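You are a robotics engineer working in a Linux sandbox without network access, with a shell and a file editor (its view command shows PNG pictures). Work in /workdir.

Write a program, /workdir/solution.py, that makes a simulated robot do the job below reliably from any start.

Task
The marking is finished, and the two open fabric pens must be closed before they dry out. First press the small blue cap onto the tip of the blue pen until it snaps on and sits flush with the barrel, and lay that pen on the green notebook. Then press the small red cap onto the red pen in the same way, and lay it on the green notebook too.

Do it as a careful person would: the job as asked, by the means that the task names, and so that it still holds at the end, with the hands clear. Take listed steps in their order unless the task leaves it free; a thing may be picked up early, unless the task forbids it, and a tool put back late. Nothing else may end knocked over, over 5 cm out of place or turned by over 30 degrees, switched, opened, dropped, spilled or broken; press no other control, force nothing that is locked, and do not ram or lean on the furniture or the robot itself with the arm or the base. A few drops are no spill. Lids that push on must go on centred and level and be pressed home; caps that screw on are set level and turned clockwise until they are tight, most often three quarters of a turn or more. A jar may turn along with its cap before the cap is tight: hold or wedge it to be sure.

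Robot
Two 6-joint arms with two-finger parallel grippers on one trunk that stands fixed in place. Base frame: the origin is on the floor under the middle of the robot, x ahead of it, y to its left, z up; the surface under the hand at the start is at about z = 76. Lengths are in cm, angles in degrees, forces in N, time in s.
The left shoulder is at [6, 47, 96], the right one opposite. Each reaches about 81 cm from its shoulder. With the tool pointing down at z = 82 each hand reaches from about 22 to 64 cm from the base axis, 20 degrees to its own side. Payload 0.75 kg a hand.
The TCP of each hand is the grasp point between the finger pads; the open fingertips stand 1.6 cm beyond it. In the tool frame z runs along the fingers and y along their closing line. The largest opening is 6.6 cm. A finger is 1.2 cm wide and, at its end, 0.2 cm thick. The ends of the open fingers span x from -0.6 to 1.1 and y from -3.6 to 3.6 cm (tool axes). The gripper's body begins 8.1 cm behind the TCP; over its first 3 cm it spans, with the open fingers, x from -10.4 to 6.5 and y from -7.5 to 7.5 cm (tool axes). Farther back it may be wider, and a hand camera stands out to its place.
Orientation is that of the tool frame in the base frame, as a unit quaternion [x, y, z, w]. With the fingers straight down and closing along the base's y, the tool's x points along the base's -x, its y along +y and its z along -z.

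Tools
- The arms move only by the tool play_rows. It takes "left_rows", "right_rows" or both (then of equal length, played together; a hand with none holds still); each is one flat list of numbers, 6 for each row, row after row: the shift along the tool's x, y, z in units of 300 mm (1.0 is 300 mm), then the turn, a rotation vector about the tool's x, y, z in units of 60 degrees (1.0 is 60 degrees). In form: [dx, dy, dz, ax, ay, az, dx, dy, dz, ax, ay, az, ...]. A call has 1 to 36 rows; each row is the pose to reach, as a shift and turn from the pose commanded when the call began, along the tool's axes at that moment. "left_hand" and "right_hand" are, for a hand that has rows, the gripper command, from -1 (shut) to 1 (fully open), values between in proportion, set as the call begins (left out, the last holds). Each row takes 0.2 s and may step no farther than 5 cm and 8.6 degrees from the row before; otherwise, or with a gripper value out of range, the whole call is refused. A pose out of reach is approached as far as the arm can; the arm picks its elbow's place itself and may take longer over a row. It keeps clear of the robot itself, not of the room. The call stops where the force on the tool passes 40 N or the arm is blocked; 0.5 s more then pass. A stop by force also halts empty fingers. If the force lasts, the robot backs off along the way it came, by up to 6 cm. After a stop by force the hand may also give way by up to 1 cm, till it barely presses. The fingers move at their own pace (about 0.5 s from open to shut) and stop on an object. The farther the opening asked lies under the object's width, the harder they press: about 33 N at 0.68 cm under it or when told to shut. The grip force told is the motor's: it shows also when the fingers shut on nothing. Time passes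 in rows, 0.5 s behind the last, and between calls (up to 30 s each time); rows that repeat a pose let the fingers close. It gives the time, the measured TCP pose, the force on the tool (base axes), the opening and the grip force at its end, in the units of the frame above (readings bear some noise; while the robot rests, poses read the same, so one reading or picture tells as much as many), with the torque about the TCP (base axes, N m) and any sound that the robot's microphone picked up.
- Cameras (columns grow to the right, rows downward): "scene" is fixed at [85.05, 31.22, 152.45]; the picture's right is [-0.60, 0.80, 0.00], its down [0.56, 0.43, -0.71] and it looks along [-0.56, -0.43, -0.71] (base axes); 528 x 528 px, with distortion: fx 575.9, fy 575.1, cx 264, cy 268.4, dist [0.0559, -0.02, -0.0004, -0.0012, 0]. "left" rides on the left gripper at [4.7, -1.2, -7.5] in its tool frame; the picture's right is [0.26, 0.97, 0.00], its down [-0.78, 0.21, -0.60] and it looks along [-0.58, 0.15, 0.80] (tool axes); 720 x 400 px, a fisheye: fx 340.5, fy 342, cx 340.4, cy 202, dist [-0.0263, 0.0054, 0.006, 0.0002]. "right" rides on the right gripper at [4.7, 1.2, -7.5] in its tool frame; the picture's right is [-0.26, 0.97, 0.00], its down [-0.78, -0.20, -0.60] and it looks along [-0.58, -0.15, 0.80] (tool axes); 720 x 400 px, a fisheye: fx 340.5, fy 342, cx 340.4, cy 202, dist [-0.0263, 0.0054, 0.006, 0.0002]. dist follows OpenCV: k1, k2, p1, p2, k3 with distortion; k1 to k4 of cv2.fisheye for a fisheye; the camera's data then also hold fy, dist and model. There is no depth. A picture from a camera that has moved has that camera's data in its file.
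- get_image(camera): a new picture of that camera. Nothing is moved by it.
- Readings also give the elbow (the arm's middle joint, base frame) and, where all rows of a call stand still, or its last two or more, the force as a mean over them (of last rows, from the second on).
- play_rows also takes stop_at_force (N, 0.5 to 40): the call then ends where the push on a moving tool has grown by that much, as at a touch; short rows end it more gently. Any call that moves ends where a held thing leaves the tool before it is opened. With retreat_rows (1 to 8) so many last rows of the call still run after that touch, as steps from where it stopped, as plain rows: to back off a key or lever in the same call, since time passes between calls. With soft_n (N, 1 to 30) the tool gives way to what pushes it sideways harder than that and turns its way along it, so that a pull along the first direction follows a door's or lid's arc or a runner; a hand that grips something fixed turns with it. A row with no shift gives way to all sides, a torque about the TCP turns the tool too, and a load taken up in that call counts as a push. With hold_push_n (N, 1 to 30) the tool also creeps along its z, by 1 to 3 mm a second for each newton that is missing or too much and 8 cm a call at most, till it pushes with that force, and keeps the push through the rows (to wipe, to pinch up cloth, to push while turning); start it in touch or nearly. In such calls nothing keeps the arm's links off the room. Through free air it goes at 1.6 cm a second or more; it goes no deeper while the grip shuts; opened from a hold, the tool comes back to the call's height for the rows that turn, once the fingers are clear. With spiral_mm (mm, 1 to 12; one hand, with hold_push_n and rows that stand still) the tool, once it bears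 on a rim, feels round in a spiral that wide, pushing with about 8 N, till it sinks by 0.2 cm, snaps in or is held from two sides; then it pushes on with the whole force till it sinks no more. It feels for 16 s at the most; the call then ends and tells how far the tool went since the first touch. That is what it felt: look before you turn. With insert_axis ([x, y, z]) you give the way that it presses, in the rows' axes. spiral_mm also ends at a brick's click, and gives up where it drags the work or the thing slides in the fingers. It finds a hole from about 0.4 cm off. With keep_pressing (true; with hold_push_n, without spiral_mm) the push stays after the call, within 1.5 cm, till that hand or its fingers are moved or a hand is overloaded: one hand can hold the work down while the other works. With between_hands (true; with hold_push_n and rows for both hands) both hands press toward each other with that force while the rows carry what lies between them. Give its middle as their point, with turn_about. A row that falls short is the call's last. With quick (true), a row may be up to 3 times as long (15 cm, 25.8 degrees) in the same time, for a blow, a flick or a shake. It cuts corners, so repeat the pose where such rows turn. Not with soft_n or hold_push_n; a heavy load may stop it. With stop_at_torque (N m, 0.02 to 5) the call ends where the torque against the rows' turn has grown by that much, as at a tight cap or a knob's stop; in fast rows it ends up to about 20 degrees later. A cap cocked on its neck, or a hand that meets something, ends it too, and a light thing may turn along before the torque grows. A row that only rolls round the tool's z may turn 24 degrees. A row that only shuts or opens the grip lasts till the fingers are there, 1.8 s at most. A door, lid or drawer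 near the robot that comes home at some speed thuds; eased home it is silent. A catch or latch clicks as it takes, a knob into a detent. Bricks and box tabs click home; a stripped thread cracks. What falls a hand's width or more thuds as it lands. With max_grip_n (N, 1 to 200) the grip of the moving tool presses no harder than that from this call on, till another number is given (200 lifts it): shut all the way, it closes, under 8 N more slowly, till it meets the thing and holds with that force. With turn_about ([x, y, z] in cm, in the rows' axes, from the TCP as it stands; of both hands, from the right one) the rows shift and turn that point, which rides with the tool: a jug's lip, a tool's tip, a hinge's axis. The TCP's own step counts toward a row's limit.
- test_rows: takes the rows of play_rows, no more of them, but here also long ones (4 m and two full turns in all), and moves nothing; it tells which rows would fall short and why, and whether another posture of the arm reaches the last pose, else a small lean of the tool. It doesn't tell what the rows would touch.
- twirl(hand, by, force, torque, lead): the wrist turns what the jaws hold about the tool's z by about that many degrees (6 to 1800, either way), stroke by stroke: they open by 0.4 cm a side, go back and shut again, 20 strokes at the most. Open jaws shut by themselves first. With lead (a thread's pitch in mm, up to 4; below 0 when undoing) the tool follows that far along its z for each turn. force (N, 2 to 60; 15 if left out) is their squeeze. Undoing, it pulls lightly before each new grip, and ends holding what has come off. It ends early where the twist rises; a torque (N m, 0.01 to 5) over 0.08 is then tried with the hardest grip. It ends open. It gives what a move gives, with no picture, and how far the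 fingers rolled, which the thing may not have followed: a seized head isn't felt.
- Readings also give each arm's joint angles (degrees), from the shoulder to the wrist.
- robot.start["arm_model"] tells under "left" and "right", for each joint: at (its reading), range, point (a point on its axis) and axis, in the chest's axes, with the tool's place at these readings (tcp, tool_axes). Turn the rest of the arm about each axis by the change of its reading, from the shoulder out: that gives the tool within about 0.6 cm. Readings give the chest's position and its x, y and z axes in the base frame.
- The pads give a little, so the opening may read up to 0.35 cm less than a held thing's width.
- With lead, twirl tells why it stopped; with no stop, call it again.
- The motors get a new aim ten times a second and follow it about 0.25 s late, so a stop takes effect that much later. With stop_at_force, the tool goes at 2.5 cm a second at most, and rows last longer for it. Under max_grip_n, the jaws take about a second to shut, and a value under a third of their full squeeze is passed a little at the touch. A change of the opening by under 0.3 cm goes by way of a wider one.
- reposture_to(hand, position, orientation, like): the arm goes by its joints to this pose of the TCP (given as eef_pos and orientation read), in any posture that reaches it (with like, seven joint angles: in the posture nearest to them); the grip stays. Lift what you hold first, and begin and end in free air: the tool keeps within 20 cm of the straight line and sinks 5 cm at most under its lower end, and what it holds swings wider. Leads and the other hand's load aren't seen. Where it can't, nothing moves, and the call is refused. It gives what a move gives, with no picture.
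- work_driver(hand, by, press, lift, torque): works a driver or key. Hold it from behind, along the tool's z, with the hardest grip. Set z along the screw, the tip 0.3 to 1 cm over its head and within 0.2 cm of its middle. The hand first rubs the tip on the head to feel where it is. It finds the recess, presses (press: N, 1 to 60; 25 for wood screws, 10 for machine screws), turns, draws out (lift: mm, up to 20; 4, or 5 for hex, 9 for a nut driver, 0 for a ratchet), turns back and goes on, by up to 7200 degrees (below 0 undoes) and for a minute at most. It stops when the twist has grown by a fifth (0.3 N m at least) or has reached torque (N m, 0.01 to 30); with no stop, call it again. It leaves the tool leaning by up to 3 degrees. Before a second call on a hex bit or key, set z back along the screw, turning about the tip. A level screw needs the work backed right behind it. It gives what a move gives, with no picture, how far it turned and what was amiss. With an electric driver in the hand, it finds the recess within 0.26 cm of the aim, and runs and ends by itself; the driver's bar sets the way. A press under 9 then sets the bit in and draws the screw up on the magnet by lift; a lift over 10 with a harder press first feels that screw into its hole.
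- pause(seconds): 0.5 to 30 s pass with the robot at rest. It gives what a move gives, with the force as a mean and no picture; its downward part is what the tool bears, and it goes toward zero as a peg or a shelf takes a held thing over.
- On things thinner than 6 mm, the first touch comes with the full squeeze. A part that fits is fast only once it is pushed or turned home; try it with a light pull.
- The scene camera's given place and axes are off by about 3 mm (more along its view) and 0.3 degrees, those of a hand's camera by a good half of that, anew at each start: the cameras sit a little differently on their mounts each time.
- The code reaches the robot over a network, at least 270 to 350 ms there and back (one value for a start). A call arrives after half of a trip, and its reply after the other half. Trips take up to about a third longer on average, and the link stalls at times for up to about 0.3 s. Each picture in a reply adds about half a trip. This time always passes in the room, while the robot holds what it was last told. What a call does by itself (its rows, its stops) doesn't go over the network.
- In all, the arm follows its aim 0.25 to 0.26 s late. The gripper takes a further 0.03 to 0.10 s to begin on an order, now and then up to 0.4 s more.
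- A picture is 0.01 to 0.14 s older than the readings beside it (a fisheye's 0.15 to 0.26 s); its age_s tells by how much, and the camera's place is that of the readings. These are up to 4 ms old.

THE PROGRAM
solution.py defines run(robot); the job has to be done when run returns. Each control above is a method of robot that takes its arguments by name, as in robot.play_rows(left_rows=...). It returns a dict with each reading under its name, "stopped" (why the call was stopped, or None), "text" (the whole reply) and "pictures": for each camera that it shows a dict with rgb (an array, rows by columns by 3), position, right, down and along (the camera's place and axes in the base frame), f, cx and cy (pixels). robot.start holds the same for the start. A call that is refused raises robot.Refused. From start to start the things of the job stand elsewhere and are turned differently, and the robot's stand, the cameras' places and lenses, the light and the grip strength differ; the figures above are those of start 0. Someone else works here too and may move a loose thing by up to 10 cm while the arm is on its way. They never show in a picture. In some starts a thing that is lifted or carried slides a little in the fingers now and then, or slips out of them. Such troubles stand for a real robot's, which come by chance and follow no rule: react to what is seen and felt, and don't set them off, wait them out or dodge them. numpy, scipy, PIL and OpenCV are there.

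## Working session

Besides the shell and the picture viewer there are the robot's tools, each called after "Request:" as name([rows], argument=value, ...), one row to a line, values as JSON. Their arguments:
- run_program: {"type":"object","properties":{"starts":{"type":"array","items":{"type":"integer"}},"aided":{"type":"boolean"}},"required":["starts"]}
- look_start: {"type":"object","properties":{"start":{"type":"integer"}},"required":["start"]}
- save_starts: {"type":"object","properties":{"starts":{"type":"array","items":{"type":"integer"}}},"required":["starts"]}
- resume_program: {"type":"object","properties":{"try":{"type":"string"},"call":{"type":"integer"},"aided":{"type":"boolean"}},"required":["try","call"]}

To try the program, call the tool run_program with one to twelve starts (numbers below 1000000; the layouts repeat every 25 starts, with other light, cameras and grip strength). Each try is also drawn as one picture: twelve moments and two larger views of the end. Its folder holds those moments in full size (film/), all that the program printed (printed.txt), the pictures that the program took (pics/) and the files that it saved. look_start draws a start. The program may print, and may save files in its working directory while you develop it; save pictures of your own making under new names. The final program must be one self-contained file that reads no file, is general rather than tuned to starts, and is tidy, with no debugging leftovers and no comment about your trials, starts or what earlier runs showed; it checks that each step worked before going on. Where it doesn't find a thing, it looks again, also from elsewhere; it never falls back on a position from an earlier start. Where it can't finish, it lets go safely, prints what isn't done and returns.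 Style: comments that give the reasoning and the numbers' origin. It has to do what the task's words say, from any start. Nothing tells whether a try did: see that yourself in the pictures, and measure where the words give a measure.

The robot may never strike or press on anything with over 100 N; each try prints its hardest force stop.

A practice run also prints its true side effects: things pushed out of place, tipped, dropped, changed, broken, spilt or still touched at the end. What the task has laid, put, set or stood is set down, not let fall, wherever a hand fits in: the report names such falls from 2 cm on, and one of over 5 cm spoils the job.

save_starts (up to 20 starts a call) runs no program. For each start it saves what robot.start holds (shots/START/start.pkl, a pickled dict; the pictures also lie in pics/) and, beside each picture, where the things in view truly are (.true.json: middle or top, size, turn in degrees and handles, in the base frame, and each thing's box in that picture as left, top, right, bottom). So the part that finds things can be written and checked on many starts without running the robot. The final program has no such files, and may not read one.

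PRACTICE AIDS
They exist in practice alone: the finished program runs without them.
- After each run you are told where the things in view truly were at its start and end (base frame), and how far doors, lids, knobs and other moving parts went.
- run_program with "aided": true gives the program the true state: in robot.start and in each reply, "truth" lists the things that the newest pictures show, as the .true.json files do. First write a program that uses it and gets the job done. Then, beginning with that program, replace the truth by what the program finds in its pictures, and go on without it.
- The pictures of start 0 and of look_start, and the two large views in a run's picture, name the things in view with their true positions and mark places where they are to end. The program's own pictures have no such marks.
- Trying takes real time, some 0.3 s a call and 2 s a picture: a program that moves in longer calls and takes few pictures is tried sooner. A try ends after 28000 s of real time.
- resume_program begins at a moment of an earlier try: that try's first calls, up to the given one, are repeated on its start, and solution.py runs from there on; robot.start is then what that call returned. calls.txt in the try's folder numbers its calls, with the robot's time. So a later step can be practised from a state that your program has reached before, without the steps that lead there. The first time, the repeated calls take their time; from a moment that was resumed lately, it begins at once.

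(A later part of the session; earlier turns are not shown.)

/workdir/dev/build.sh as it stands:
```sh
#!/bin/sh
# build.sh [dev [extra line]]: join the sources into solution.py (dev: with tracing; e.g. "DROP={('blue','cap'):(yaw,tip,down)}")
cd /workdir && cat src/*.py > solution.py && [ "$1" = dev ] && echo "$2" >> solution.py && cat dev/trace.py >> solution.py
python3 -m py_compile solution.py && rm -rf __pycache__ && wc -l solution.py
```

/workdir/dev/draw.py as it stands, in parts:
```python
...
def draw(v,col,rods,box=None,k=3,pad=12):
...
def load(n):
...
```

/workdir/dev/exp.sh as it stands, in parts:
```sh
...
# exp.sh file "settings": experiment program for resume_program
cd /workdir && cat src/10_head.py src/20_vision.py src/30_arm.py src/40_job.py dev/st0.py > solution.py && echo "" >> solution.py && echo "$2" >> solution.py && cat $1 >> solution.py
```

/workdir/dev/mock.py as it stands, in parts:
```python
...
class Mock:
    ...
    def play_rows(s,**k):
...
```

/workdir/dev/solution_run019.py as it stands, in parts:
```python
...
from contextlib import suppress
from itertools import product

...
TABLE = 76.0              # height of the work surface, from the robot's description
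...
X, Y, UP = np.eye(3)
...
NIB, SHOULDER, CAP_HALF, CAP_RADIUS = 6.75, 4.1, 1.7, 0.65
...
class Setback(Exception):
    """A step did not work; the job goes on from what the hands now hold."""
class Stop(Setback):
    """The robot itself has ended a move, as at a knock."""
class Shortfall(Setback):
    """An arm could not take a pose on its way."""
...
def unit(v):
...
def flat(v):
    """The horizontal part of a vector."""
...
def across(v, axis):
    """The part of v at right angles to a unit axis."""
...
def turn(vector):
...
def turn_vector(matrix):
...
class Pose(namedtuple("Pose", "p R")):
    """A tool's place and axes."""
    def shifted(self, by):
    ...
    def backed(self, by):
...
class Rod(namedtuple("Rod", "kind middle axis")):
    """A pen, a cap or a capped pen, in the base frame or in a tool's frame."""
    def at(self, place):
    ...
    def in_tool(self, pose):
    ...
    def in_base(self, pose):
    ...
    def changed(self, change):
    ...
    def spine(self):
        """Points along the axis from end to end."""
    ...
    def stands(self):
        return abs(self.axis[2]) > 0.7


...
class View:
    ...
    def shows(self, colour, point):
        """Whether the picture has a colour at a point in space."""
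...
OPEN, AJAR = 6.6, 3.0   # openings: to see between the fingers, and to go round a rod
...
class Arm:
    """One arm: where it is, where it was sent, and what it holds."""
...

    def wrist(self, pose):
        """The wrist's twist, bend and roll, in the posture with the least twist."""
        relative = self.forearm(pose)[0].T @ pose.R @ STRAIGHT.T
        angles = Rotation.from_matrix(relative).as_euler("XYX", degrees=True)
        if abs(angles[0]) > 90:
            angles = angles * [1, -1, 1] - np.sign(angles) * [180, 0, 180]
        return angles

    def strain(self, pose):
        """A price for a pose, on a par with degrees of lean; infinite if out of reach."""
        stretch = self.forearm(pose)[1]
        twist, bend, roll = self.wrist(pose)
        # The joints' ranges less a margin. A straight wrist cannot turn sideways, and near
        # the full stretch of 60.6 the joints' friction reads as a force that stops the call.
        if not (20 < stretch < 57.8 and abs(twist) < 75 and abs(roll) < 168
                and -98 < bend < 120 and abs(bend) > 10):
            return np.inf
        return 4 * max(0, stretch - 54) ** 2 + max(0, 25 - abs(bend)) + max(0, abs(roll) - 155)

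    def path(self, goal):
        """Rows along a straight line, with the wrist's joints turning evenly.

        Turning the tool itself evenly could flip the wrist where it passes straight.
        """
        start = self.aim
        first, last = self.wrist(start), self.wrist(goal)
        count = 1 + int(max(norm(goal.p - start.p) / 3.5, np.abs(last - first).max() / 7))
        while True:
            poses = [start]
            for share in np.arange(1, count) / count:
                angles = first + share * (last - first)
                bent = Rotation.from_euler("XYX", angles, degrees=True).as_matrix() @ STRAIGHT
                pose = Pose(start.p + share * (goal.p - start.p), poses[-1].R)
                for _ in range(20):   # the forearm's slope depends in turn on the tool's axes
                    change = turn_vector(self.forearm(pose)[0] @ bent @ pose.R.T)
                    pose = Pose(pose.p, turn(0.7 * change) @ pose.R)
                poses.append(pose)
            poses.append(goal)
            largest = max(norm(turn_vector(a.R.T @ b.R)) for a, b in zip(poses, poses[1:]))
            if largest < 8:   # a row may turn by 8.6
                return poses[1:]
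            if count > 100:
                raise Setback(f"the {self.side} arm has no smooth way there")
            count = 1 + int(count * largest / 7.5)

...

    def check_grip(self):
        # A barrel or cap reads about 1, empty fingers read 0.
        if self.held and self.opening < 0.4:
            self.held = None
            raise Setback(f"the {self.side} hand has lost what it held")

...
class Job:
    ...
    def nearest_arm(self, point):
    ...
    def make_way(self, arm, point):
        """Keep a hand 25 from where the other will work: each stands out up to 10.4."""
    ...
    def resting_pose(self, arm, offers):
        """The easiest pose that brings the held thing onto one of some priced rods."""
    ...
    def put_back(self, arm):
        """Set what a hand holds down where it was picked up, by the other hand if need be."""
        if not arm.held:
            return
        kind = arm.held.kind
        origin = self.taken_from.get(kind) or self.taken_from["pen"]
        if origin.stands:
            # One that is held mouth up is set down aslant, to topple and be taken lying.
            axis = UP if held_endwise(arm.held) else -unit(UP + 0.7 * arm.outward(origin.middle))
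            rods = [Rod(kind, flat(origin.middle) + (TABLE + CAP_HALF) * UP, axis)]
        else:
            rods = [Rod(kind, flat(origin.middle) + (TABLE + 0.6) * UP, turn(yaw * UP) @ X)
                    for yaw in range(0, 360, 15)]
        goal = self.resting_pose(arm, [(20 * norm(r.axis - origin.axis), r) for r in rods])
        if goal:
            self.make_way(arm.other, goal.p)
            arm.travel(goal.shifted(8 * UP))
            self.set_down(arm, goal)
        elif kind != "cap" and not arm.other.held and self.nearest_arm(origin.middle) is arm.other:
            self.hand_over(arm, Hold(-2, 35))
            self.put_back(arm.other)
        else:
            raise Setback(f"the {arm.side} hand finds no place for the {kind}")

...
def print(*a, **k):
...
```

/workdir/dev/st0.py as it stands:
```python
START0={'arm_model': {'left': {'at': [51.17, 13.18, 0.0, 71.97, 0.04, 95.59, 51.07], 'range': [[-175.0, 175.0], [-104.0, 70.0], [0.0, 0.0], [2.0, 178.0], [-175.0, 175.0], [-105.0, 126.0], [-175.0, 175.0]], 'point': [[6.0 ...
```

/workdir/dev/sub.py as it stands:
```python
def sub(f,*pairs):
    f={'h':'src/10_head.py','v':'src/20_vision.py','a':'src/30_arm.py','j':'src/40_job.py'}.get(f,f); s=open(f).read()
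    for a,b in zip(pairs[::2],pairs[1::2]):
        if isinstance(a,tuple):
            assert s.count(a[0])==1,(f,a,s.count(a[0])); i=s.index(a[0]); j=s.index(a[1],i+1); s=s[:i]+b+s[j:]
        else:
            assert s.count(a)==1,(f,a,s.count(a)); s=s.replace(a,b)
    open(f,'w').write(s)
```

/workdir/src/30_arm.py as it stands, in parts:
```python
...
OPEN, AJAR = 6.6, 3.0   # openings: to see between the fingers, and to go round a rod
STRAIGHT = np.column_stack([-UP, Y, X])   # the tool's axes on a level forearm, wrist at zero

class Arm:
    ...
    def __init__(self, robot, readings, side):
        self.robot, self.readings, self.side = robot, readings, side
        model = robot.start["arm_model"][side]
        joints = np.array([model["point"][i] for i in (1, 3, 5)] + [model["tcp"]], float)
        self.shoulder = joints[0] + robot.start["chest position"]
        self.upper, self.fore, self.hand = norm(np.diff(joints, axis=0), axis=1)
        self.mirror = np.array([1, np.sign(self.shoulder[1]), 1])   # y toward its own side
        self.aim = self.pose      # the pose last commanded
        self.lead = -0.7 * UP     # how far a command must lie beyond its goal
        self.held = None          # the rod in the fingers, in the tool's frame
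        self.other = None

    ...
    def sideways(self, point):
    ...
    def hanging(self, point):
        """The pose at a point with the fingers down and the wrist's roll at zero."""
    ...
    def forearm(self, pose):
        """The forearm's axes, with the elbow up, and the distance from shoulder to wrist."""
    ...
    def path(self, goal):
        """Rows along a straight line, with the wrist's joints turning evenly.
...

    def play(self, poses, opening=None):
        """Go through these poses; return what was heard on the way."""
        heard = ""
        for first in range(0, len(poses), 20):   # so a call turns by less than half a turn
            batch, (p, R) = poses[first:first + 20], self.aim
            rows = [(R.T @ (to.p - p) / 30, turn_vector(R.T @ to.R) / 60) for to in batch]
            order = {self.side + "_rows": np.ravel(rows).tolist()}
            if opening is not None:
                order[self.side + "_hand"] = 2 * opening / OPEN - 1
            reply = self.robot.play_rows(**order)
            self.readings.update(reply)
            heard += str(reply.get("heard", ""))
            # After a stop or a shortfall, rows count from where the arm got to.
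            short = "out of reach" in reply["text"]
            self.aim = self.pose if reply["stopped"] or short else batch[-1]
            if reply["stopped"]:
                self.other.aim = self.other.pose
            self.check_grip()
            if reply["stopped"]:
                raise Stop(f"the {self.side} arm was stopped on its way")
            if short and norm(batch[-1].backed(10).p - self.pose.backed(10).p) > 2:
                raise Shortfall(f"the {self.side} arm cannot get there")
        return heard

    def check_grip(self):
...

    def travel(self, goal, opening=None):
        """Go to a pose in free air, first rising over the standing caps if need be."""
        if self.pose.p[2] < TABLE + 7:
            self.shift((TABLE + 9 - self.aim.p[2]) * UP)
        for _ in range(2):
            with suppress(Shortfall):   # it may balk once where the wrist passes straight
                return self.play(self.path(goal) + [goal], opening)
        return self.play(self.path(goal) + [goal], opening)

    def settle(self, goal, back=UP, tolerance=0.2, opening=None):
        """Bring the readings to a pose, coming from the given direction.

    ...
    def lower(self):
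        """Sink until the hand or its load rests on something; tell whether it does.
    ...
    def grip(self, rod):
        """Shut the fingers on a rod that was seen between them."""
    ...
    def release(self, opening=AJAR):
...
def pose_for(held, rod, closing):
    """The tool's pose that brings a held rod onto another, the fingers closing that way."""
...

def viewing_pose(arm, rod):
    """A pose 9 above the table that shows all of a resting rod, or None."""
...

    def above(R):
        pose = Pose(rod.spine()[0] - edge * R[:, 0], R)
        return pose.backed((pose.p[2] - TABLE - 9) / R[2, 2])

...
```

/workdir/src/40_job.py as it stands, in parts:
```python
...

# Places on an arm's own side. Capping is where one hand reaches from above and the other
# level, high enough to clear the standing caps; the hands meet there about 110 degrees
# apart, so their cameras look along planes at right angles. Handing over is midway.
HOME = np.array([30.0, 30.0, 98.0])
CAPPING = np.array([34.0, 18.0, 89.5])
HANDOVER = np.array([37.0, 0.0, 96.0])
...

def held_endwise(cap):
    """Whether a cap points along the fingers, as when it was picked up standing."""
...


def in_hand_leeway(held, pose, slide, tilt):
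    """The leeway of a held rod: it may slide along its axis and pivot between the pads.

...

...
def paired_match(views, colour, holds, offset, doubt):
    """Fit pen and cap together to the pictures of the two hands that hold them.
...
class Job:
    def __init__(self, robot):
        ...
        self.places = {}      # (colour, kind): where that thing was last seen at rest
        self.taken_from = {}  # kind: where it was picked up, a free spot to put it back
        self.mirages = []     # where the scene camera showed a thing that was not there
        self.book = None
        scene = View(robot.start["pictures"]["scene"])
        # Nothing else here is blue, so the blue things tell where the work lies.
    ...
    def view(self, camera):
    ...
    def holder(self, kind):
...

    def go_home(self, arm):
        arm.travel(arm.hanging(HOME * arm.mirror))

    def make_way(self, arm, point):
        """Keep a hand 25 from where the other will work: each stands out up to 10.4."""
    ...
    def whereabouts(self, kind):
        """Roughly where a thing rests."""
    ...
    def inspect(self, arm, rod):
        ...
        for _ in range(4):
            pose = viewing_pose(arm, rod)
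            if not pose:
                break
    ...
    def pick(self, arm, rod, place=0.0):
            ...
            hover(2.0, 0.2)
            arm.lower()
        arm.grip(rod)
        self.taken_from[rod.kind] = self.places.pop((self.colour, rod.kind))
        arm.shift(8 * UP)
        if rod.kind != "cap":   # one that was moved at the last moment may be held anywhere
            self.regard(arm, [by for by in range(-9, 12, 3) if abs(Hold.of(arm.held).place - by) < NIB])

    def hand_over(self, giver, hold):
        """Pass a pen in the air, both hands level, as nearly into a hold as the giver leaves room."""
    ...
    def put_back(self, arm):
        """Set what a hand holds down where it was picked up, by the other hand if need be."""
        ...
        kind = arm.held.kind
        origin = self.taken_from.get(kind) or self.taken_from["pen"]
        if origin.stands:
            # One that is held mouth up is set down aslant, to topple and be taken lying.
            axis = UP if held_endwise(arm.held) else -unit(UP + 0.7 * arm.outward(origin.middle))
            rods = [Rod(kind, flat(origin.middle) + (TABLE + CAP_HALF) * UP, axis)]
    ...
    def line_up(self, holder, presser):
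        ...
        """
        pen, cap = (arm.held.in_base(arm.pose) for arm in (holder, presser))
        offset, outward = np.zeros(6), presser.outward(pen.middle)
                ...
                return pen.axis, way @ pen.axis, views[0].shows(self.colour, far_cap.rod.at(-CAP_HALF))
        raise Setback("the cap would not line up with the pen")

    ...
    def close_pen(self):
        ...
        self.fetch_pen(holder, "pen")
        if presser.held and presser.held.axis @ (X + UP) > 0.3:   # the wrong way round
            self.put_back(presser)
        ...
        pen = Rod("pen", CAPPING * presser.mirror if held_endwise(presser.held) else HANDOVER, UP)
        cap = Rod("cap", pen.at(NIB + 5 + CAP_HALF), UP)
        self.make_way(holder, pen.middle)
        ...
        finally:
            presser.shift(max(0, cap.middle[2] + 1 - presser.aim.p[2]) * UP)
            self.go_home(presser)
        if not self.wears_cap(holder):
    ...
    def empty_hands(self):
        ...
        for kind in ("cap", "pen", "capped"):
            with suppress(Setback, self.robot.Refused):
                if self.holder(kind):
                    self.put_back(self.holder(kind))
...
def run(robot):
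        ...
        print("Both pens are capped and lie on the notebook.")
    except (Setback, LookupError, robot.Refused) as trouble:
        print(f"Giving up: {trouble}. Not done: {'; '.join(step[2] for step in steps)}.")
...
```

```bash
cd /workdir && cat > /tmp/e.py <<'EOF'
exec(open('dev/sub.py').read())
sub('h','abs(self.axis[2]) > 0.7','abs(self.axis[2]) > 0.65','from itertools import product','from itertools import cycle, product')
sub('a','''STRAIGHT = np''','''HOME = np.array([30.0, 30.0, 98.0])   # on each arm's own side, clear of the work
STRAIGHT = np''',
'''        self.aim = self.pose      # the pose last commanded
''','''        self.home = self.hanging(HOME * self.mirror)
        self.aim = self.pose      # the pose last commanded
''',
'''            reply = self.robot.play_rows(**order)
            self.readings.update(reply)
''','''            reply = self.send(self.robot.play_rows, batch[-1], **order)
''',
('''            # After a stop or a shortfall, rows count''','''        return heard
'''),'',
'''    def play(self, poses''','''    def send(self, control, goal, **order):
        """Order a move to a goal and see that it went well; return the reply."""
        try:
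            reply = control(**order)
        except self.robot.Refused as refusal:
            raise Shortfall(f"the {self.side} arm refuses a move") from refusal
        self.readings.update(reply)
        # After a stop or a shortfall, rows count from where the arm got to.
        short = "out of reach" in reply["text"]
        self.aim = self.pose if reply["stopped"] or short else goal
        if reply["stopped"]:
            self.other.aim = self.other.pose
        self.check_grip()
        if reply["stopped"]:
            raise Stop(f"the {self.side} arm was stopped on its way")
        if short and norm(goal.backed(10).p - self.pose.backed(10).p) > 2:
            raise Shortfall(f"the {self.side} arm cannot get there")
        return reply

    def play(self, poses''',
'''        if self.pose.p[2] < TABLE + 7:
            self.shift((TABLE + 9 - self.aim.p[2]) * UP)
        for _ in range(2):
            with suppress(Shortfall):   # it may balk once where the wrist passes straight
                return self.play(self.path(goal) + [goal], opening)
''','''        if self.pose.p[2] < TABLE + 7:
            self.rise(TABLE + 9)
        for _ in range(2):
            # Where the wrist passes straight, the arm may balk or wind up its forearm.
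            if abs(self.readings[self.side + "_joint angles"][4]) > 110:
                self.unwind()
            with suppress(Shortfall):
                return self.play(self.path(goal) + [goal], opening)
''',
'''    def travel(self''','''    def rise(self, height):
        with suppress(Shortfall):
            self.shift(max(0, height - self.aim.p[2]) * UP)

    def unwind(self):
        """Go home by the joints, into a posture like the first."""
        self.send(self.robot.reposture_to, self.home, hand=self.side, position=self.home.p.tolist(),
                  orientation=Rotation.from_matrix(self.home.R).as_quat().tolist(),
                  like=list(self.robot.start[self.side + "_joint angles"]))

    def travel(self''',
'''def viewing_pose(arm, rod):''','''def viewing_pose(arm, rod, aside=0.0):''',
'''Pose(rod.spine()[0] - edge * R[:, 0], R)''','''Pose(rod.spine()[0] - R @ [edge, aside, 0], R)''')
s=open('src/40_job.py').read()
import re
s=s.replace('''    def go_home(self, arm):
        arm.travel(arm.hanging(HOME * arm.mirror))

''','')
s=re.sub(r'self\.go_home\((\w+)\)',r'\1.travel(\1.home)',s)
open('src/40_job.py','w').write(s)
sub('j','HOME = np.array([30.0, 30.0, 98.0])\n','',
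('''# Places on an arm's own side. Capping''','CAPPING = '),
'''# Capping is on the pressing arm's side, where it reaches from above and the other hand
# level, high enough to clear the standing caps. The hands meet there about 110 degrees
# apart, so their cameras look along planes at right angles. Handing over is midway.
''',
('''def held_endwise(cap):''','def in_hand_leeway'),'''def can_be_pressed(cap):
    """Whether a held cap can go mouth down with the hand above it or about level.

    In between, the wrist would be straight; pointing up, the hand would meet the other.
    """
    pitch = np.degrees(np.arctan2(cap.axis[2], -cap.axis[0]))
    return -100 < pitch < -45 or -14 < pitch < 28


''',
'''        self.taken_from = {}  # kind: where it was picked up, a free spot to put it back
''','''        self.taken_from = {}  # the same: where it was first picked up, a spot to put it back
''',
'''        self.book = None
        scene =''','''        self.asides = cycle((0, 4, -4))
        self.book = None
        scene =''',
'''            pose = viewing_pose(arm, rod)
            if not pose:''','''            # From in line with it, a lying cap looks like a standing one.
            pose = viewing_pose(arm, rod, next(self.asides) if rod.kind == "cap" else 0)
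            if not pose:''',
'''            arm.lower()
        arm.grip(rod)
        self.taken_from[rod.kind] = self.places.pop((self.colour, rod.kind))
''','''            arm.lower()
            if abs(arm.pose.R[2, 1]) > 0.1:   # leaning across, it stands on one finger
                arm.release(1.8)
                arm.lower()
        arm.grip(rod)
        key = self.colour, rod.kind
        self.taken_from.setdefault(key, self.places.pop(key))
''',
'''        origin = self.taken_from.get(kind) or self.taken_from["pen"]
        if origin.stands:''','''        origin = self.taken_from[self.colour, "cap" if kind == "cap" else "pen"]
        if kind == "cap" and arm.held.stands:''',
'''UP if held_endwise(arm.held) else''','''UP if arm.held.axis[2] < 0 else''',
('''        pen, cap = (arm.held.in_base(arm.pose) for arm in (holder, presser))''','''        raise Setback("the cap would not line up'''),
'''        pen, held = holder.held.in_base(holder.pose), presser.held
        offset, outward = np.zeros(6), presser.outward(pen.middle)
        # A look is (gap, offset outward, doubt). Each camera sees the other hand's part only
        # through a strip 3 wide, so the cap stays clear and tries the outward offsets in turn.
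        # A level hand sees only 2.7 below the cap, so it starts from beside the pen.
        wary, close = (3.0 if held.stands else 1.5, -0.3, 1.4), (1.2, 0.0, 0.4)
        look, untried = wary, [-2.5, 2.5, 5]
        if not held.stands:
            look, untried = (-2.0, -8.0, 2.4), [0] + untried
        for _ in range(12):
            gap, beyond, doubt = look
            wanted = Rod("cap", pen.at(NIB + gap + CAP_HALF) + beyond * outward, pen.axis)
            presser.settle(pose_for(held, wanted, presser.sideways(pen.middle)), UP, 0.3 * doubt)
            holder.check_grip()
            views = [self.view(arm.side) for arm in (holder, presser)]
            holds = [(arm.held, arm.pose) for arm in (holder, presser)]
            fitted, cap, far_cap, far_pen = paired_match(views, self.colour, holds, offset, doubt)
            pen_shows = far_pen.agrees > 0.7 and far_pen.filled > 0.35
            if pen_shows and far_cap.agrees > 0.8 and far_cap.filled > 0.2:
                offset, pen, held, look = fitted, far_pen.rod, cap.in_tool(presser.pose), close
                way = cap.at(-CAP_HALF) - pen.at(NIB)
                # The cone guides the cap from 0.35 off, and the soft arms yield a few degrees.
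                if norm(across(way, pen.axis)) < 0.17 and norm(cap.axis - pen.axis) < np.radians(4.5):
                    return pen.axis, way @ pen.axis, views[0].shows(self.colour, far_cap.rod.at(-CAP_HALF))
            elif untried:
                seen = (fitted if pen_shows else offset)[:3]
                untried.sort(key=lambda by: abs(by - seen @ outward))
                shift = across(seen, outward) + untried.pop(0) * outward - offset[:3]
                change = np.append(shift, np.zeros(3))
                offset, pen, look = offset + change, pen.changed(change), wary
            else:
                break
''',
('''        if presser.held and presser.held.axis @ (X + UP)''','''        cap = Rod("cap", pen.at(NIB + 5'''),
'''        if not (presser.held and can_be_pressed(presser.held)):
            self.put_back(presser)
            self.pick(presser, self.whereabouts("cap"))
        if not can_be_pressed(presser.held):
            raise Setback("the cap has to be gripped anew")

        # A level hand needs more room from its shoulder, so it meets the other midway.
        pen = Rod("pen", CAPPING * (presser.mirror if presser.held.stands else [1, 0, 1]), UP)
''',
'''            presser.shift(max(0, cap.middle[2] + 1 - presser.aim.p[2]) * UP)
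''','''            presser.rise(cap.middle[2] + 1)
''',
'''            with suppress(Setback, self.robot.Refused):
                if self''','''            with suppress(Setback):
                if self''',
'''suppress(Setback, self.robot.Refused)''','''suppress(Setback)''',
'''(Setback, LookupError, robot.Refused)''','''(Setback, LookupError)''')
EOF
python3 /tmp/e.py; grep -n "held_endwise\|go_home\|Refused" src/*.py; sed -n '/def play/,/return heard/p' src/30_arm.py; python3 dev/mock.py 3:3 2>&1 | tail; cat dev/exp.sh dev/e7.py | head -60
```

```text
src/30_arm.py:101:        except self.robot.Refused as refusal:
    def play(self, poses, opening=None):
        """Go through these poses; return what was heard on the way."""
        heard = ""
        for first in range(0, len(poses), 20):   # so a call turns by less than half a turn
            batch, (p, R) = poses[first:first + 20], self.aim
            rows = [(R.T @ (to.p - p) / 30, turn_vector(R.T @ to.R) / 60) for to in batch]
            order = {self.side + "_rows": np.ravel(rows).tolist()}
            if opening is not None:
                order[self.side + "_hand"] = 2 * opening / OPEN - 1
            reply = self.send(self.robot.play_rows, batch[-1], **order)
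            heard += str(reply.get("heard", ""))
        return heard
Trying again: the right hand has lost what it held.
EVENT slide 32 right ('blue', 'cap') [29.8  -7.05 95.87] [-0.   -0.01 -1.  ]
Trying again: the nib has not gone into the cap.
FELL ('blue', 'cap') 1.2535086978601697
FELL ('blue', 'pen') 1.6757525915856206
EVENT drop 138 left ('red', 'pen') [ 25.8  -18.66  76.55] [-0.1 -1.   0. ]
Trying again: the left hand has lost what it held.
FELL ('red', 'pen') 1.671653201943755
Both pens are capped and lie on the notebook.
OK t 495 calls 235 pics 77 [3.2, 3.2]
#!/bin/sh
# exp.sh file "settings": experiment program for resume_program
cd /workdir && cat src/10_head.py src/20_vision.py src/30_arm.py src/40_job.py dev/st0.py > solution.py && echo "" >> solution.py && echo "$2" >> solution.py && cat $1 >> solution.py
np.set_printoptions(precision=2, suppress=True)
class Wrap:
    def __init__(s, r): s.r=r; s.start=dict(r.start); s.start.update(r.pause(seconds=0.5)); s.start['arm_model']=START0['arm_model']
    def __getattr__(s, n): return getattr(s.r, n)
def run(robot):
    robot=Wrap(robot); rd=dict(robot.start)
    T=Arm(robot,rd,SIDE); A=T.aim; res=[]
    for y in (-2,-1.2,0,1.2,2,1.2,0,-1.2):
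        T.play(T.path(A.shifted(y*A.R[:,1]))+[A.shifted(y*A.R[:,1])],4.5)
        v=View(robot.get_image(camera=SIDE)['pictures'][SIDE]); e=Evidence(v,COL,[ROD],1.75)
        m=locate(e,ROD,leeway(ROD,0.5,4.5,T.pose.R[:,2],0.5),70); res.append((v.eye,m.rod))
        out=[]
        for eye,r in res[:-1]:
            n=np.cross(r.axis,r.middle-eye); ray=m.rod.at(PLACE)-v.eye; s=(eye-v.eye)@n/(ray@n)
            out.append(f'{(v.eye+s*ray-A.p)@A.R[:,2]:.2f}' if norm(eye-v.eye)>1.6 else '-')
        print(y,A.R.T@(T.pose.p-A.p),m.rod.in_tool(A).at(PLACE),m.rod.in_tool(A).axis,f'{m.agrees:.2f} {m.filled:.2f}',*out)
```

```bash
cd /workdir && cat > /tmp/e.py <<'EOF'
exec(open('dev/sub.py').read())
sub('j','''        self.taken_from = {}  # the same: where it was first picked up, a spot to put it back
''','''        self.vacated = []     # where things were picked up: free spots to put one back
''',
'''        key = self.colour, rod.kind
        self.taken_from.setdefault(key, self.places.pop(key))
''','''        self.vacated.append(self.places.pop((self.colour, rod.kind)))
''',
('''        """Set what a hand holds down where''','''        if goal:
            self.make_way(arm.other, goal.p)
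            arm.travel(goal.shifted(8 * UP))
            self.set_down'''),
'''        """Set what a hand holds down where such a thing was, by the other hand if need be."""
        if not arm.held:
            return
        kind, offers = arm.held.kind, []
        ways, height = [turn(yaw * UP) @ X for yaw in range(0, 360, 15)], TABLE + 0.6
        for spot in self.vacated:
            if kind == "cap" and arm.held.stands:
                # One that is held mouth up is set down aslant, to topple and be taken lying.
                aslant = -unit(UP + 0.7 * arm.outward(spot.middle))
                ways, height = [UP if arm.held.axis[2] < 0 else aslant], TABLE + CAP_HALF
            free = all(norm(rod.spine() - spot.middle, axis=1).min() > 4 for rod in self.places.values())
            if free and (spot.kind == "cap") == (kind == "cap"):
                offers += [(20 * norm(way - spot.axis), Rod(kind, flat(spot.middle) + height * UP, way))
                           for way in ways]
        goal = self.resting_pose(arm, offers)
''',
'''self.nearest_arm(origin.middle) is arm.other''','''self.nearest_arm(self.vacated[0].middle) is arm.other''')
EOF
python3 /tmp/e.py; cat > dev/e8.py <<'EOF'
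np.set_printoptions(precision=2, suppress=True)
class Wrap:
    def __init__(s, r): s.r=r; s.start=dict(r.start); s.start.update(r.pause(seconds=0.5)); s.start['arm_model']=START0['arm_model']
    def __getattr__(s, n): return getattr(s.r, n)
def run(robot):
    robot=Wrap(robot); rd=dict(robot.start); robot.start['right_joint angles']=[37.1, 13.7, 0.0, 86.8, 0.0, 80.2, 36.9]
    T=Arm(robot,rd,'right'); T.other=Arm(robot,rd,'left'); print(rd['right_joint angles'],T.pose.p)
    T.rise(106); print(rd['right_joint angles'],T.pose.p)
    T.unwind(); print(rd['text'])
    T.travel(T.home.shifted(3*X)); print(rd['right_joint angles'],T.pose.p)
EOF
dev/exp.sh dev/e8.py ""
```

```text
(no output)
```

Request:
resume_program(try="020_start35", call=139, aided=true)

```text
start 35: the program crashed; ended at 251 s after 3 calls; force stops 0; side effects: blue pen is still touched; blue pen/cap is still touched; picture: runs/021_start35/film.png
truly, at the start (base frame, cm): blue fabric pen middle [46.3, 8.7, 76.5], turned -3.0 degrees; notebook middle [55.6, -20.6, 76.7], turned 98.0 degrees; red fabric pen middle [38.3, 8.7, 76.5], turned -3.0 degrees; pen cap middle [36.0, -12.0, 77.7], turned -90.0 degrees; pen cap middle [42.0, -12.0, 77.7], turned -90.0 degrees; pattern weight middle [64.0, 18.5, 77.5], turned -90.0 degrees; pocket welt piece middle [72.0, -17.0, 76.1], its own corners [[63.0, -12.0, 76.0], [63.0, -22.0, 76.0], [81.0, -22.0, 76.1], [81.0, -12.0, 76.0]], 100% lying open; pattern weight middle [71.5, 18.7, 77.5], turned -70.0 degrees
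truly, at the end (base frame, cm): blue fabric pen middle [35.8, -0.4, 96.7], turned -61.0 degrees; notebook middle [55.6, -20.6, 76.7], turned 98.0 degrees; red fabric pen middle [38.3, 8.7, 76.5], turned -3.0 degrees; pen cap middle [39.1, 3.8, 105.1], turned 104.0 degrees; pen cap middle [36.0, -12.0, 77.7], turned -90.0 degrees; pattern weight middle [64.0, 18.5, 77.5], turned -90.0 degrees
[56.5, 16.4, 0.0, 96.5, -174.7, 3.3, 169.8] [ 39.56   3.49 104.78]
[56.6, 15.5, 0.0, 95.9, -172.2, 1.3, 167.3] [ 39.36   3.43 105.53]
Traceback (most recent call last):
  File "solution.py", line 532, in send
    reply = control(**order)
Refused: it found no way there; nothing moved

The above exception was the direct cause of the following exception:

Traceback (most recent call last):
  File "solution.py", line 1345, in run
    T.unwind(); print(rd['text'])
    ~~~~~~~~^^
  File "solution.py", line 577, in unwind
    self.send(self.robot.reposture_to, self.home, hand=self.side, position=self.home.p.tolist(),
    ~~~~~~~~~^^^^^^^^^^^^^^^^^^^^^^^^^^^^^^^^^^^^^^^^^^^^^^^^^^^^^^^^^^^^^^^^^^^^^^^^^^^^^^^^^^^
  File "solution.py", line 534, in send
    raise Shortfall(f"the {self.side} arm refuses a move") from refusal
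<run_path>.Shortfall: the right arm refuses a move
```

```bash
cd /workdir && cat > /tmp/e.py <<'EOF'
exec(open('dev/sub.py').read())
sub('a',('''    def wrist(self, pose):''','''    def strain('''),'''    def wrist(self, pose, twist=0.0):
        """The wrist's twist, bend and roll, in that of its two postures which is nearer a twist."""
        relative = self.forearm(pose)[0].T @ pose.R @ STRAIGHT.T
        angles = Rotation.from_matrix(relative).as_euler("XYX", degrees=True)
        flipped = angles * [1, -1, 1] - np.sign(angles) * [180, 0, 180]
        return min(angles, flipped, key=lambda posture: abs(posture[0] - twist))

''',
'''        start = self.aim
        first, last = self.wrist(start), self.wrist(goal)''','''        start, twist = self.aim, self.readings[self.side + "_joint angles"][4]
        first, last = self.wrist(start, twist), self.wrist(goal)''',
('''    def unwind(self):''','''    def travel(self'''),'',
('''            # Where the wrist passes straight, the arm may balk''','''                return self.play(self.path(goal) + [goal], opening)'''),
'''            with suppress(Shortfall):   # it may balk where the wrist passes straight
''',
('''    def send(self, control''','''        except self.robot.Refused'''),'''    def send(self, poses, opening):
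        """Play poses as the rows of one call and see that it went well; return what was heard."""
        (p, R), goal = self.aim, poses[-1]
        rows = [(R.T @ (to.p - p) / 30, turn_vector(R.T @ to.R) / 60) for to in poses]
        order = {self.side + "_rows": np.ravel(rows).tolist()}
        if opening is not None:
            order[self.side + "_hand"] = 2 * opening / OPEN - 1
        try:
            reply = self.robot.play_rows(**order)
''',
('''        return reply

    def play''','''    def check_grip'''),'''        return str(reply.get("heard", ""))

    def play(self, poses, opening=None):
        # With 20 rows, a call turns by less than half a turn.
        return "".join(self.send(poses[i:i + 20], opening) for i in range(0, len(poses), 20))

''')
sub('dev/e8.py',"T.unwind(); print(rd['text'])","print(T.wrist(T.pose,-170)); T.travel(T.home); print(rd['text'])")
EOF
python3 /tmp/e.py; dev/exp.sh dev/e8.py ""; cat > /tmp/w.py <<'EOF'
import glob,re,sys,time
for f in sorted(glob.glob('src/*.py'))+['dev/draw.py']: exec(open(f).read())
L,C=load('020_36')
class R: start=L[0][3]
for e in L:
    if e[0]=='call' and e[2]=='play_rows' and e[1]%9==0:
      for h in('left','right'):
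        a=Arm(R,e[3],h); j=e[3][h+'_joint angles']
        if abs(j[4])>8: print(e[1],h,j[4:],a.wrist(a.pose,j[4]))
EOF
python3 /tmp/w.py | head -12
```

```text
27 right [-17.4, 100.7, -66.1] [-17.29 101.54 -66.24]
90 right [26.0, 53.4, -82.3] [ 25.97  53.39 -82.16]
126 right [-8.8, 43.5, 20.9] [-8.74 43.59 20.86]
135 right [-8.8, 44.5, 20.8] [-8.7  44.45 20.77]
153 right [-8.4, 45.9, -161.3] [  -8.46   45.97 -161.16]
180 right [-11.1, 35.7, -156.9] [ -11.08   35.76 -156.8 ]
189 right [-10.8, 37.7, -157.3] [ -10.77   37.75 -157.22]
198 left [10.4, 48.5, 113.1] [ -10.37   48.51 -113.13]
207 left [10.6, 49.0, 112.9] [ -10.44   49.09 -113.13]
234 right [-10.1, 37.8, -158.3] [ -10.13   37.9  -158.15]
243 right [-11.3, 34.7, -156.9] [ -11.07   34.92 -157.18]
261 right [-175.4, -21.0, 175.5] [-176.    -20.97  176.28]
```

Request:
resume_program(try="020_start35", call=139, aided=true)

```text
start 35: the program ran to its end; ended at 259 s after 5 calls; force stops 0; side effects: blue pen/cap tipped; blue pen is still touched; blue pen/cap is still touched; picture: runs/022_start35/film.png
truly, at the start (base frame, cm): blue fabric pen middle [46.3, 8.7, 76.5], turned -3.0 degrees; notebook middle [55.6, -20.6, 76.7], turned 98.0 degrees; red fabric pen middle [38.3, 8.7, 76.5], turned -3.0 degrees; pen cap middle [36.0, -12.0, 77.7], turned -90.0 degrees; pen cap middle [42.0, -12.0, 77.7], turned -90.0 degrees; pattern weight middle [64.0, 18.5, 77.5], turned -90.0 degrees; pocket welt piece middle [72.0, -17.0, 76.1], its own corners [[63.0, -12.0, 76.0], [63.0, -22.0, 76.0], [81.0, -22.0, 76.1], [81.0, -12.0, 76.0]], 100% lying open; pattern weight middle [71.5, 18.7, 77.5], turned -70.0 degrees
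truly, at the end (base frame, cm): blue fabric pen middle [35.8, -0.4, 96.7], turned -60.0 degrees; notebook middle [55.6, -20.6, 76.7], turned 98.0 degrees; red fabric pen middle [38.3, 8.7, 76.5], turned -3.0 degrees; pen cap middle [32.9, -29.8, 98.2], turned 113.0 degrees; pen cap middle [36.0, -12.0, 77.7], turned -90.0 degrees; pattern weight middle [64.0, 18.5, 77.5], turned -90.0 degrees
[56.5, 16.4, 0.0, 96.5, -174.7, 3.3, 169.8] [ 39.56   3.49 104.78]
[56.6, 15.5, 0.0, 95.9, -172.2, 1.3, 167.3] [ 39.36   3.43 105.53]
[-173.41    1.44  168.52]
t: 257.5
left_eef_pos: [36.28, 0.97, 98.36]
left_orientation: [0.335, 0.622, -0.335, 0.623]
left_force: [-1.2, 1.7, 2.3]
left_moment: [0.03, 0.06, 0.0]
left_grip_width: 0.9
left_finger_force: 30.2
left_joint angles: [56.7, 21.3, 0.0, 120.2, 0.1, -51.5, -0.1]
left_elbow: [15.0, 33.32, 121.81]
right_eef_pos: [29.93, -30.1, 98.43]
right_orientation: [-0.302, 0.953, 0.01, 0.006]
right_force: [1.3, 2.7, -3.8]
right_moment: [0.07, -0.27, -0.02]
right_grip_width: 1.15
right_finger_force: 30.5
right_joint angles: [34.6, -11.1, 0.0, 117.0, 0.9, 73.2, -0.9]
right_elbow: [6.0, -46.99, 126.61]
right joints allow a turn about the tool's z of: [170.0, -170.0]
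chest position: [-0.01, 0.01, 96.01]
chest axes: [[1.0, 0.0, 0.0], [0.0, 1.0, 0.0], [0.0, 0.0, 1.0]]
[31.3, -7.4, 0.0, 112.1, 1.1, 73.5, -4.3] [ 32.88 -30.23  98.95]
```

```bash
cd /workdir && cat > /tmp/e.py <<'EOF'
exec(open('dev/sub.py').read())
sub('a','''self.aim, self.readings[self.side + "_joint angles"][4]''','''self.aim, -self.mirror[1] * self.readings[self.side + "_joint angles"][4]''')
EOF
python3 /tmp/e.py; dev/build.sh dev "DROP={('blue','cap'):(100,-30,2),('red','cap'):(-100,30,2)}"
```

```text
1407 solution.py
```

Request:
run_program(starts=[34,35,36,39,22,5,12,1], aided=true)

```text
start 34: the program ran to its end; ended at 454 s after 265 calls; force stops 0; side effects: none; picture: runs/023_start34/film.png
truly, at the start (base frame, cm): blue fabric pen middle [41.3, 13.7, 76.5], turned -3.0 degrees; notebook middle [48.0, -17.6, 76.7], turned -95.0 degrees; red fabric pen middle [33.3, 13.7, 76.5], turned -3.0 degrees; pen cap middle [31.0, -7.0, 77.7], turned -90.0 degrees; pen cap middle [37.0, -7.0, 77.7], turned -90.0 degrees; pattern weight middle [59.0, 23.5, 77.5], turned -90.0 degrees; pattern weight middle [66.5, 23.7, 77.5], turned -70.0 degrees
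truly, at the end (base frame, cm): blue fabric pen middle [46.9, -16.9, 77.9], turned -113.0 degrees; notebook middle [48.1, -17.6, 76.6], turned -94.0 degrees; red fabric pen middle [46.6, -21.7, 77.9], turned -112.0 degrees; pen cap middle [52.0, -23.9, 77.9], turned 67.0 degrees; pen cap middle [52.3, -19.2, 77.9], turned -111.0 degrees; pattern weight middle [66.5, 23.7, 77.5], turned -70.0 degrees
40 Trying again: the right hand has lost what it held.
166 Trying again: the right hand has lost what it held.
263 Both pens are capped and lie on the notebook.

start 35: the program ran to its end; ended at 671 s after 390 calls; force stops 0; side effects: none; picture: runs/023_start35/film.png
truly, at the start (base frame, cm): blue fabric pen middle [46.3, 8.7, 76.5], turned -3.0 degrees; notebook middle [55.6, -20.6, 76.7], turned 98.0 degrees; red fabric pen middle [38.3, 8.7, 76.5], turned -3.0 degrees; pen cap middle [36.0, -12.0, 77.7], turned -90.0 degrees; pen cap middle [42.0, -12.0, 77.7], turned -90.0 degrees; pattern weight middle [64.0, 18.5, 77.5], turned -90.0 degrees; pocket welt piece middle [72.0, -17.0, 76.1], its own corners [[63.0, -12.0, 76.0], [63.0, -22.0, 76.0], [81.0, -22.0, 76.1], [81.0, -12.0, 76.0]], 100% lying open; pattern weight middle [71.5, 18.7, 77.5], turned -70.0 degrees
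truly, at the end (base frame, cm): blue fabric pen middle [54.2, -22.9, 77.9], turned -69.0 degrees; notebook middle [54.6, -20.5, 76.7], turned 100.0 degrees; red fabric pen middle [53.9, -18.7, 77.9], turned -71.0 degrees; pen cap middle [59.6, -20.8, 78.0], turned 112.0 degrees; pen cap middle [59.3, -16.7, 78.0], turned -45.0 degrees; pattern weight middle [64.0, 18.5, 77.5], turned -90.0 degrees
28 Trying again: the right hand has lost what it held.
44 Trying again: the right hand missed the cap.
91 Trying again: the nib has not gone into the cap.
230 Trying again: the right hand has lost what it held.
271 Trying again: the nib has not gone into the cap.
388 Both pens are capped and lie on the notebook.

start 36: the program ran to its end; ended at 1190 s after 699 calls; force stops 0; side effects: none; picture: runs/023_start36/film.png
truly, at the start (base frame, cm): blue fabric pen middle [46.3, 18.7, 76.5], turned -3.0 degrees; notebook middle [43.8, -18.8, 76.6], turned 21.0 degrees; red fabric pen middle [38.3, 18.7, 76.5], turned -3.0 degrees; pen cap middle [36.0, -2.0, 77.7], turned -90.0 degrees; pen cap middle [42.0, -2.0, 77.7], turned -90.0 degrees; pattern weight middle [64.0, 28.5, 77.5], turned -90.0 degrees; pattern weight middle [71.5, 28.7, 77.5], turned -70.0 degrees
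truly, at the end (base frame, cm): blue fabric pen middle [46.0, -18.5, 77.9], turned 39.0 degrees; notebook middle [43.8, -18.8, 76.6], turned 21.0 degrees; red fabric pen middle [41.9, -19.8, 77.9], turned 37.0 degrees; pen cap middle [38.2, -15.4, 78.0], turned 38.0 degrees; pen cap middle [42.4, -14.0, 77.9], turned 39.0 degrees; pattern weight middle [64.0, 28.5, 77.5], turned -90.0 degrees
30 Trying again: the right hand has lost what it held.
51 Trying again: the cap has to be gripped anew.
90 Trying again: the cap has to be gripped anew.
164 Trying again: the cap has to be gripped anew.
221 Trying again: the nib has not gone into the cap.
246 Trying again: the nib has not gone into the cap.
346 Trying again: the nib has not gone into the cap.
374 Trying again: the nib has not gone into the cap.
467 Trying again: the nib has not gone into the cap.
608 Trying again: the right hand has lost what it held.
697 Both pens are capped and lie on the notebook.

start 39: the program ran to its end; ended at 477 s after 273 calls; force stops 0; side effects: none; picture: runs/023_start39/film.png
truly, at the start (base frame, cm): blue fabric pen middle [41.3, 13.7, 76.5], turned -3.0 degrees; notebook middle [50.1, -14.4, 76.7], turned 94.0 degrees; red fabric pen middle [33.3, 13.7, 76.5], turned -3.0 degrees; pen cap middle [31.0, -7.0, 77.7], turned -90.0 degrees; pen cap middle [37.0, -7.0, 77.7], turned -90.0 degrees; pattern weight middle [59.0, 23.5, 77.5], turned -90.0 degrees
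truly, at the end (base frame, cm): blue fabric pen middle [49.3, -16.3, 77.9], turned -75.0 degrees; notebook middle [50.2, -14.3, 76.6], turned 94.0 degrees; red fabric pen middle [49.3, -12.8, 77.9], turned -74.0 degrees; pen cap middle [54.8, -14.7, 77.9], turned -77.0 degrees; pen cap middle [54.9, -11.2, 78.0], turned 104.0 degrees; pattern weight middle [59.0, 23.5, 77.5], turned -90.0 degrees; pattern weight middle [66.5, 23.7, 77.5], turned -70.0 degrees
31 Trying again: the right hand has lost what it held.
156 Trying again: the right hand has lost what it held.
271 Both pens are capped and lie on the notebook.

start 22: the program ran to its end; ended at 560 s after 331 calls; force stops 0; side effects: none; picture: runs/023_start22/film.png
truly, at the start (base frame, cm): blue fabric pen middle [41.3, 3.7, 76.5], turned -3.0 degrees; notebook middle [51.6, -24.2, 76.7], turned 76.0 degrees; red fabric pen middle [33.3, 3.7, 76.5], turned -3.0 degrees; pen cap middle [37.0, -17.0, 77.7], turned -90.0 degrees; pen cap middle [31.0, -17.0, 77.7], turned -90.0 degrees; pocket welt piece middle [67.0, -22.0, 76.1], its own corners [[58.0, -17.0, 76.0], [58.0, -27.0, 76.0], [76.0, -27.0, 76.1], [76.0, -17.0, 76.0]], 100% lying open; pattern weight middle [59.0, 13.5, 77.5], turned -90.0 degrees
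truly, at the end (base frame, cm): blue fabric pen middle [51.1, -21.2, 77.9], turned -119.0 degrees; notebook middle [51.7, -24.2, 76.7], turned 76.0 degrees; red fabric pen middle [51.3, -25.7, 77.9], turned -121.0 degrees; pen cap middle [56.3, -28.7, 78.0], turned -123.0 degrees; pen cap middle [56.2, -24.0, 78.0], turned -115.0 degrees; pattern weight middle [59.0, 13.5, 77.5], turned -90.0 degrees
28 Trying again: the right hand has lost what it held.
131 Trying again: the red pen is not before the left hand.
134 Trying again: the red pen is not where it was seen.
164 Trying again: the right hand has lost what it held.
218 Trying again: the nib has not gone into the cap.
329 Both pens are capped and lie on the notebook.

start 5: the program ran to its end; ended at 1508 s after 829 calls; force stops 0; side effects: none; picture: runs/023_start5/film.png
truly, at the start (base frame, cm): blue fabric pen middle [74.2, -40.7, 76.5], turned -48.0 degrees; notebook middle [63.6, -68.2, 76.7], turned -128.0 degrees; red fabric pen middle [68.6, -35.0, 76.5], turned -48.0 degrees; pen cap middle [52.3, -48.1, 77.7], turned -135.0 degrees; pen cap middle [56.6, -52.3, 77.7], turned -135.0 degrees
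truly, at the end (base frame, cm): blue fabric pen middle [60.9, -69.3, 77.9], turned 4.0 degrees; notebook middle [63.5, -68.2, 76.7], turned -128.0 degrees; red fabric pen middle [63.8, -66.2, 77.9], turned -141.0 degrees
50 Trying again: the right hand has lost what it held.
89 Trying again: the cap would not line up with the pen.
112 Trying again: the cap would not line up with the pen.
147    !! 147 ["left hand out of reach, approached as far as the arm can: row 9 (row 9: the arm can't take that pose from this posture; short by 0.8 cm and 3.0 degrees)"]
348 Trying again: the right hand has lost what it held.
395 Trying again: the nib has not gone into the cap.
479 Trying again: the cap did not snap on.
527 Trying again: the cap did not snap on.
672 Trying again: the cap did not snap on.
704 Trying again: the nib has not gone into the cap.
826 Both pens are capped and lie on the notebook.

start 12: the program ran to its end; ended at 690 s after 387 calls; force stops 0; side effects: none; picture: runs/023_start12/film.png
truly, at the start (base frame, cm): blue fabric pen middle [41.3, 8.7, 76.5], turned -3.0 degrees; notebook middle [50.1, -18.0, 76.6], turned 0.0 degrees; red fabric pen middle [33.3, 8.7, 76.5], turned -3.0 degrees; pen cap middle [37.0, -12.0, 77.7], turned -90.0 degrees; pen cap middle [31.0, -12.0, 77.7], turned -90.0 degrees; pattern weight middle [59.0, 18.5, 77.5], turned -90.0 degrees; pocket welt piece middle [67.0, -17.0, 76.1], its own corners [[58.0, -12.0, 76.0], [58.0, -22.0, 76.0], [76.0, -22.0, 76.1], [76.0, -12.0, 76.0]], 100% lying open; pattern weight middle [66.5, 18.7, 77.5], turned -70.0 degrees
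truly, at the end (base frame, cm): blue fabric pen middle [51.8, -19.5, 77.9], turned 16.0 degrees; notebook middle [50.1, -18.0, 76.6], turned 1.0 degrees; red fabric pen middle [47.9, -19.8, 77.9], turned -162.0 degrees; pen cap middle [46.3, -14.3, 77.9], turned -163.0 degrees; pen cap middle [50.0, -14.0, 78.0], turned -163.0 degrees; pattern weight middle [59.0, 18.5, 77.5], turned -90.0 degrees; pattern weight middle [66.5, 18.7, 77.5], turned -70.0 degrees; pocket welt piece middle [67.0, -17.0, 76.1], its own corners [[58.0, -12.0, 76.0], [58.0, -22.0, 76.0], [76.0, -22.0, 76.1], [76.0, -12.0, 76.0]], 100% lying open
32 Trying again: the right hand has lost what it held.
159 Trying again: the right hand has lost what it held.
178    !! 178 ["right hand out of reach, approached as far as the arm can: row 9 (row 9: the arm can't take that pose from this posture; short by 0.9 cm and 4.0 degrees)"]
209 Trying again: the nib has not gone into the cap.
233 Trying again: the red cap does not lie as it did.
243 Trying again: the red cap does not lie as it did.
385 Both pens are capped and lie on the notebook.

start 1: the program ran to its end; ended at 831 s after 475 calls; force stops 0; side effects: none; picture: runs/023_start1/film.png
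truly, at the start (base frame, cm): blue fabric pen middle [41.3, 18.7, 76.5], turned -3.0 degrees; notebook middle [48.3, -4.6, 76.6], turned 173.0 degrees; red fabric pen middle [33.3, 18.7, 76.5], turned -3.0 degrees; pen cap middle [37.0, -2.0, 77.7], turned -90.0 degrees; pen cap middle [31.0, -2.0, 77.7], turned -90.0 degrees; pattern weight middle [59.0, 28.5, 77.5], turned -90.0 degrees; pattern weight middle [66.5, 28.7, 77.5], turned -70.0 degrees; pocket welt piece middle [67.0, -7.0, 76.1], its own corners [[58.0, -2.0, 76.0], [58.0, -12.0, 76.0], [76.0, -12.0, 76.1], [76.0, -2.0, 76.0]], 100% lying open; pattern weight middle [74.0, 28.3, 77.5], turned -50.0 degrees
truly, at the end (base frame, cm): blue fabric pen middle [45.4, -4.7, 77.9], turned 8.0 degrees; notebook middle [48.3, -4.6, 76.6], turned 173.0 degrees; red fabric pen middle [50.1, -5.2, 77.9], turned -7.0 degrees; pattern weight middle [59.0, 28.5, 77.5], turned -90.0 degrees; pen cap middle [44.6, 1.0, 77.9], turned -172.0 degrees; pen cap middle [50.8, 0.5, 78.0], turned 172.0 degrees; pattern weight middle [66.5, 28.7, 77.5], turned -70.0 degrees
29 Trying again: the right hand has lost what it held.
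47 Trying again: the cap has to be gripped anew.
106 Trying again: the nib has not gone into the cap.
131 Trying again: the nib has not gone into the cap.
232 Trying again: the nib has not gone into the cap.
375 Trying again: the right hand has lost what it held.
473 Both pens are capped and lie on the notebook.
```

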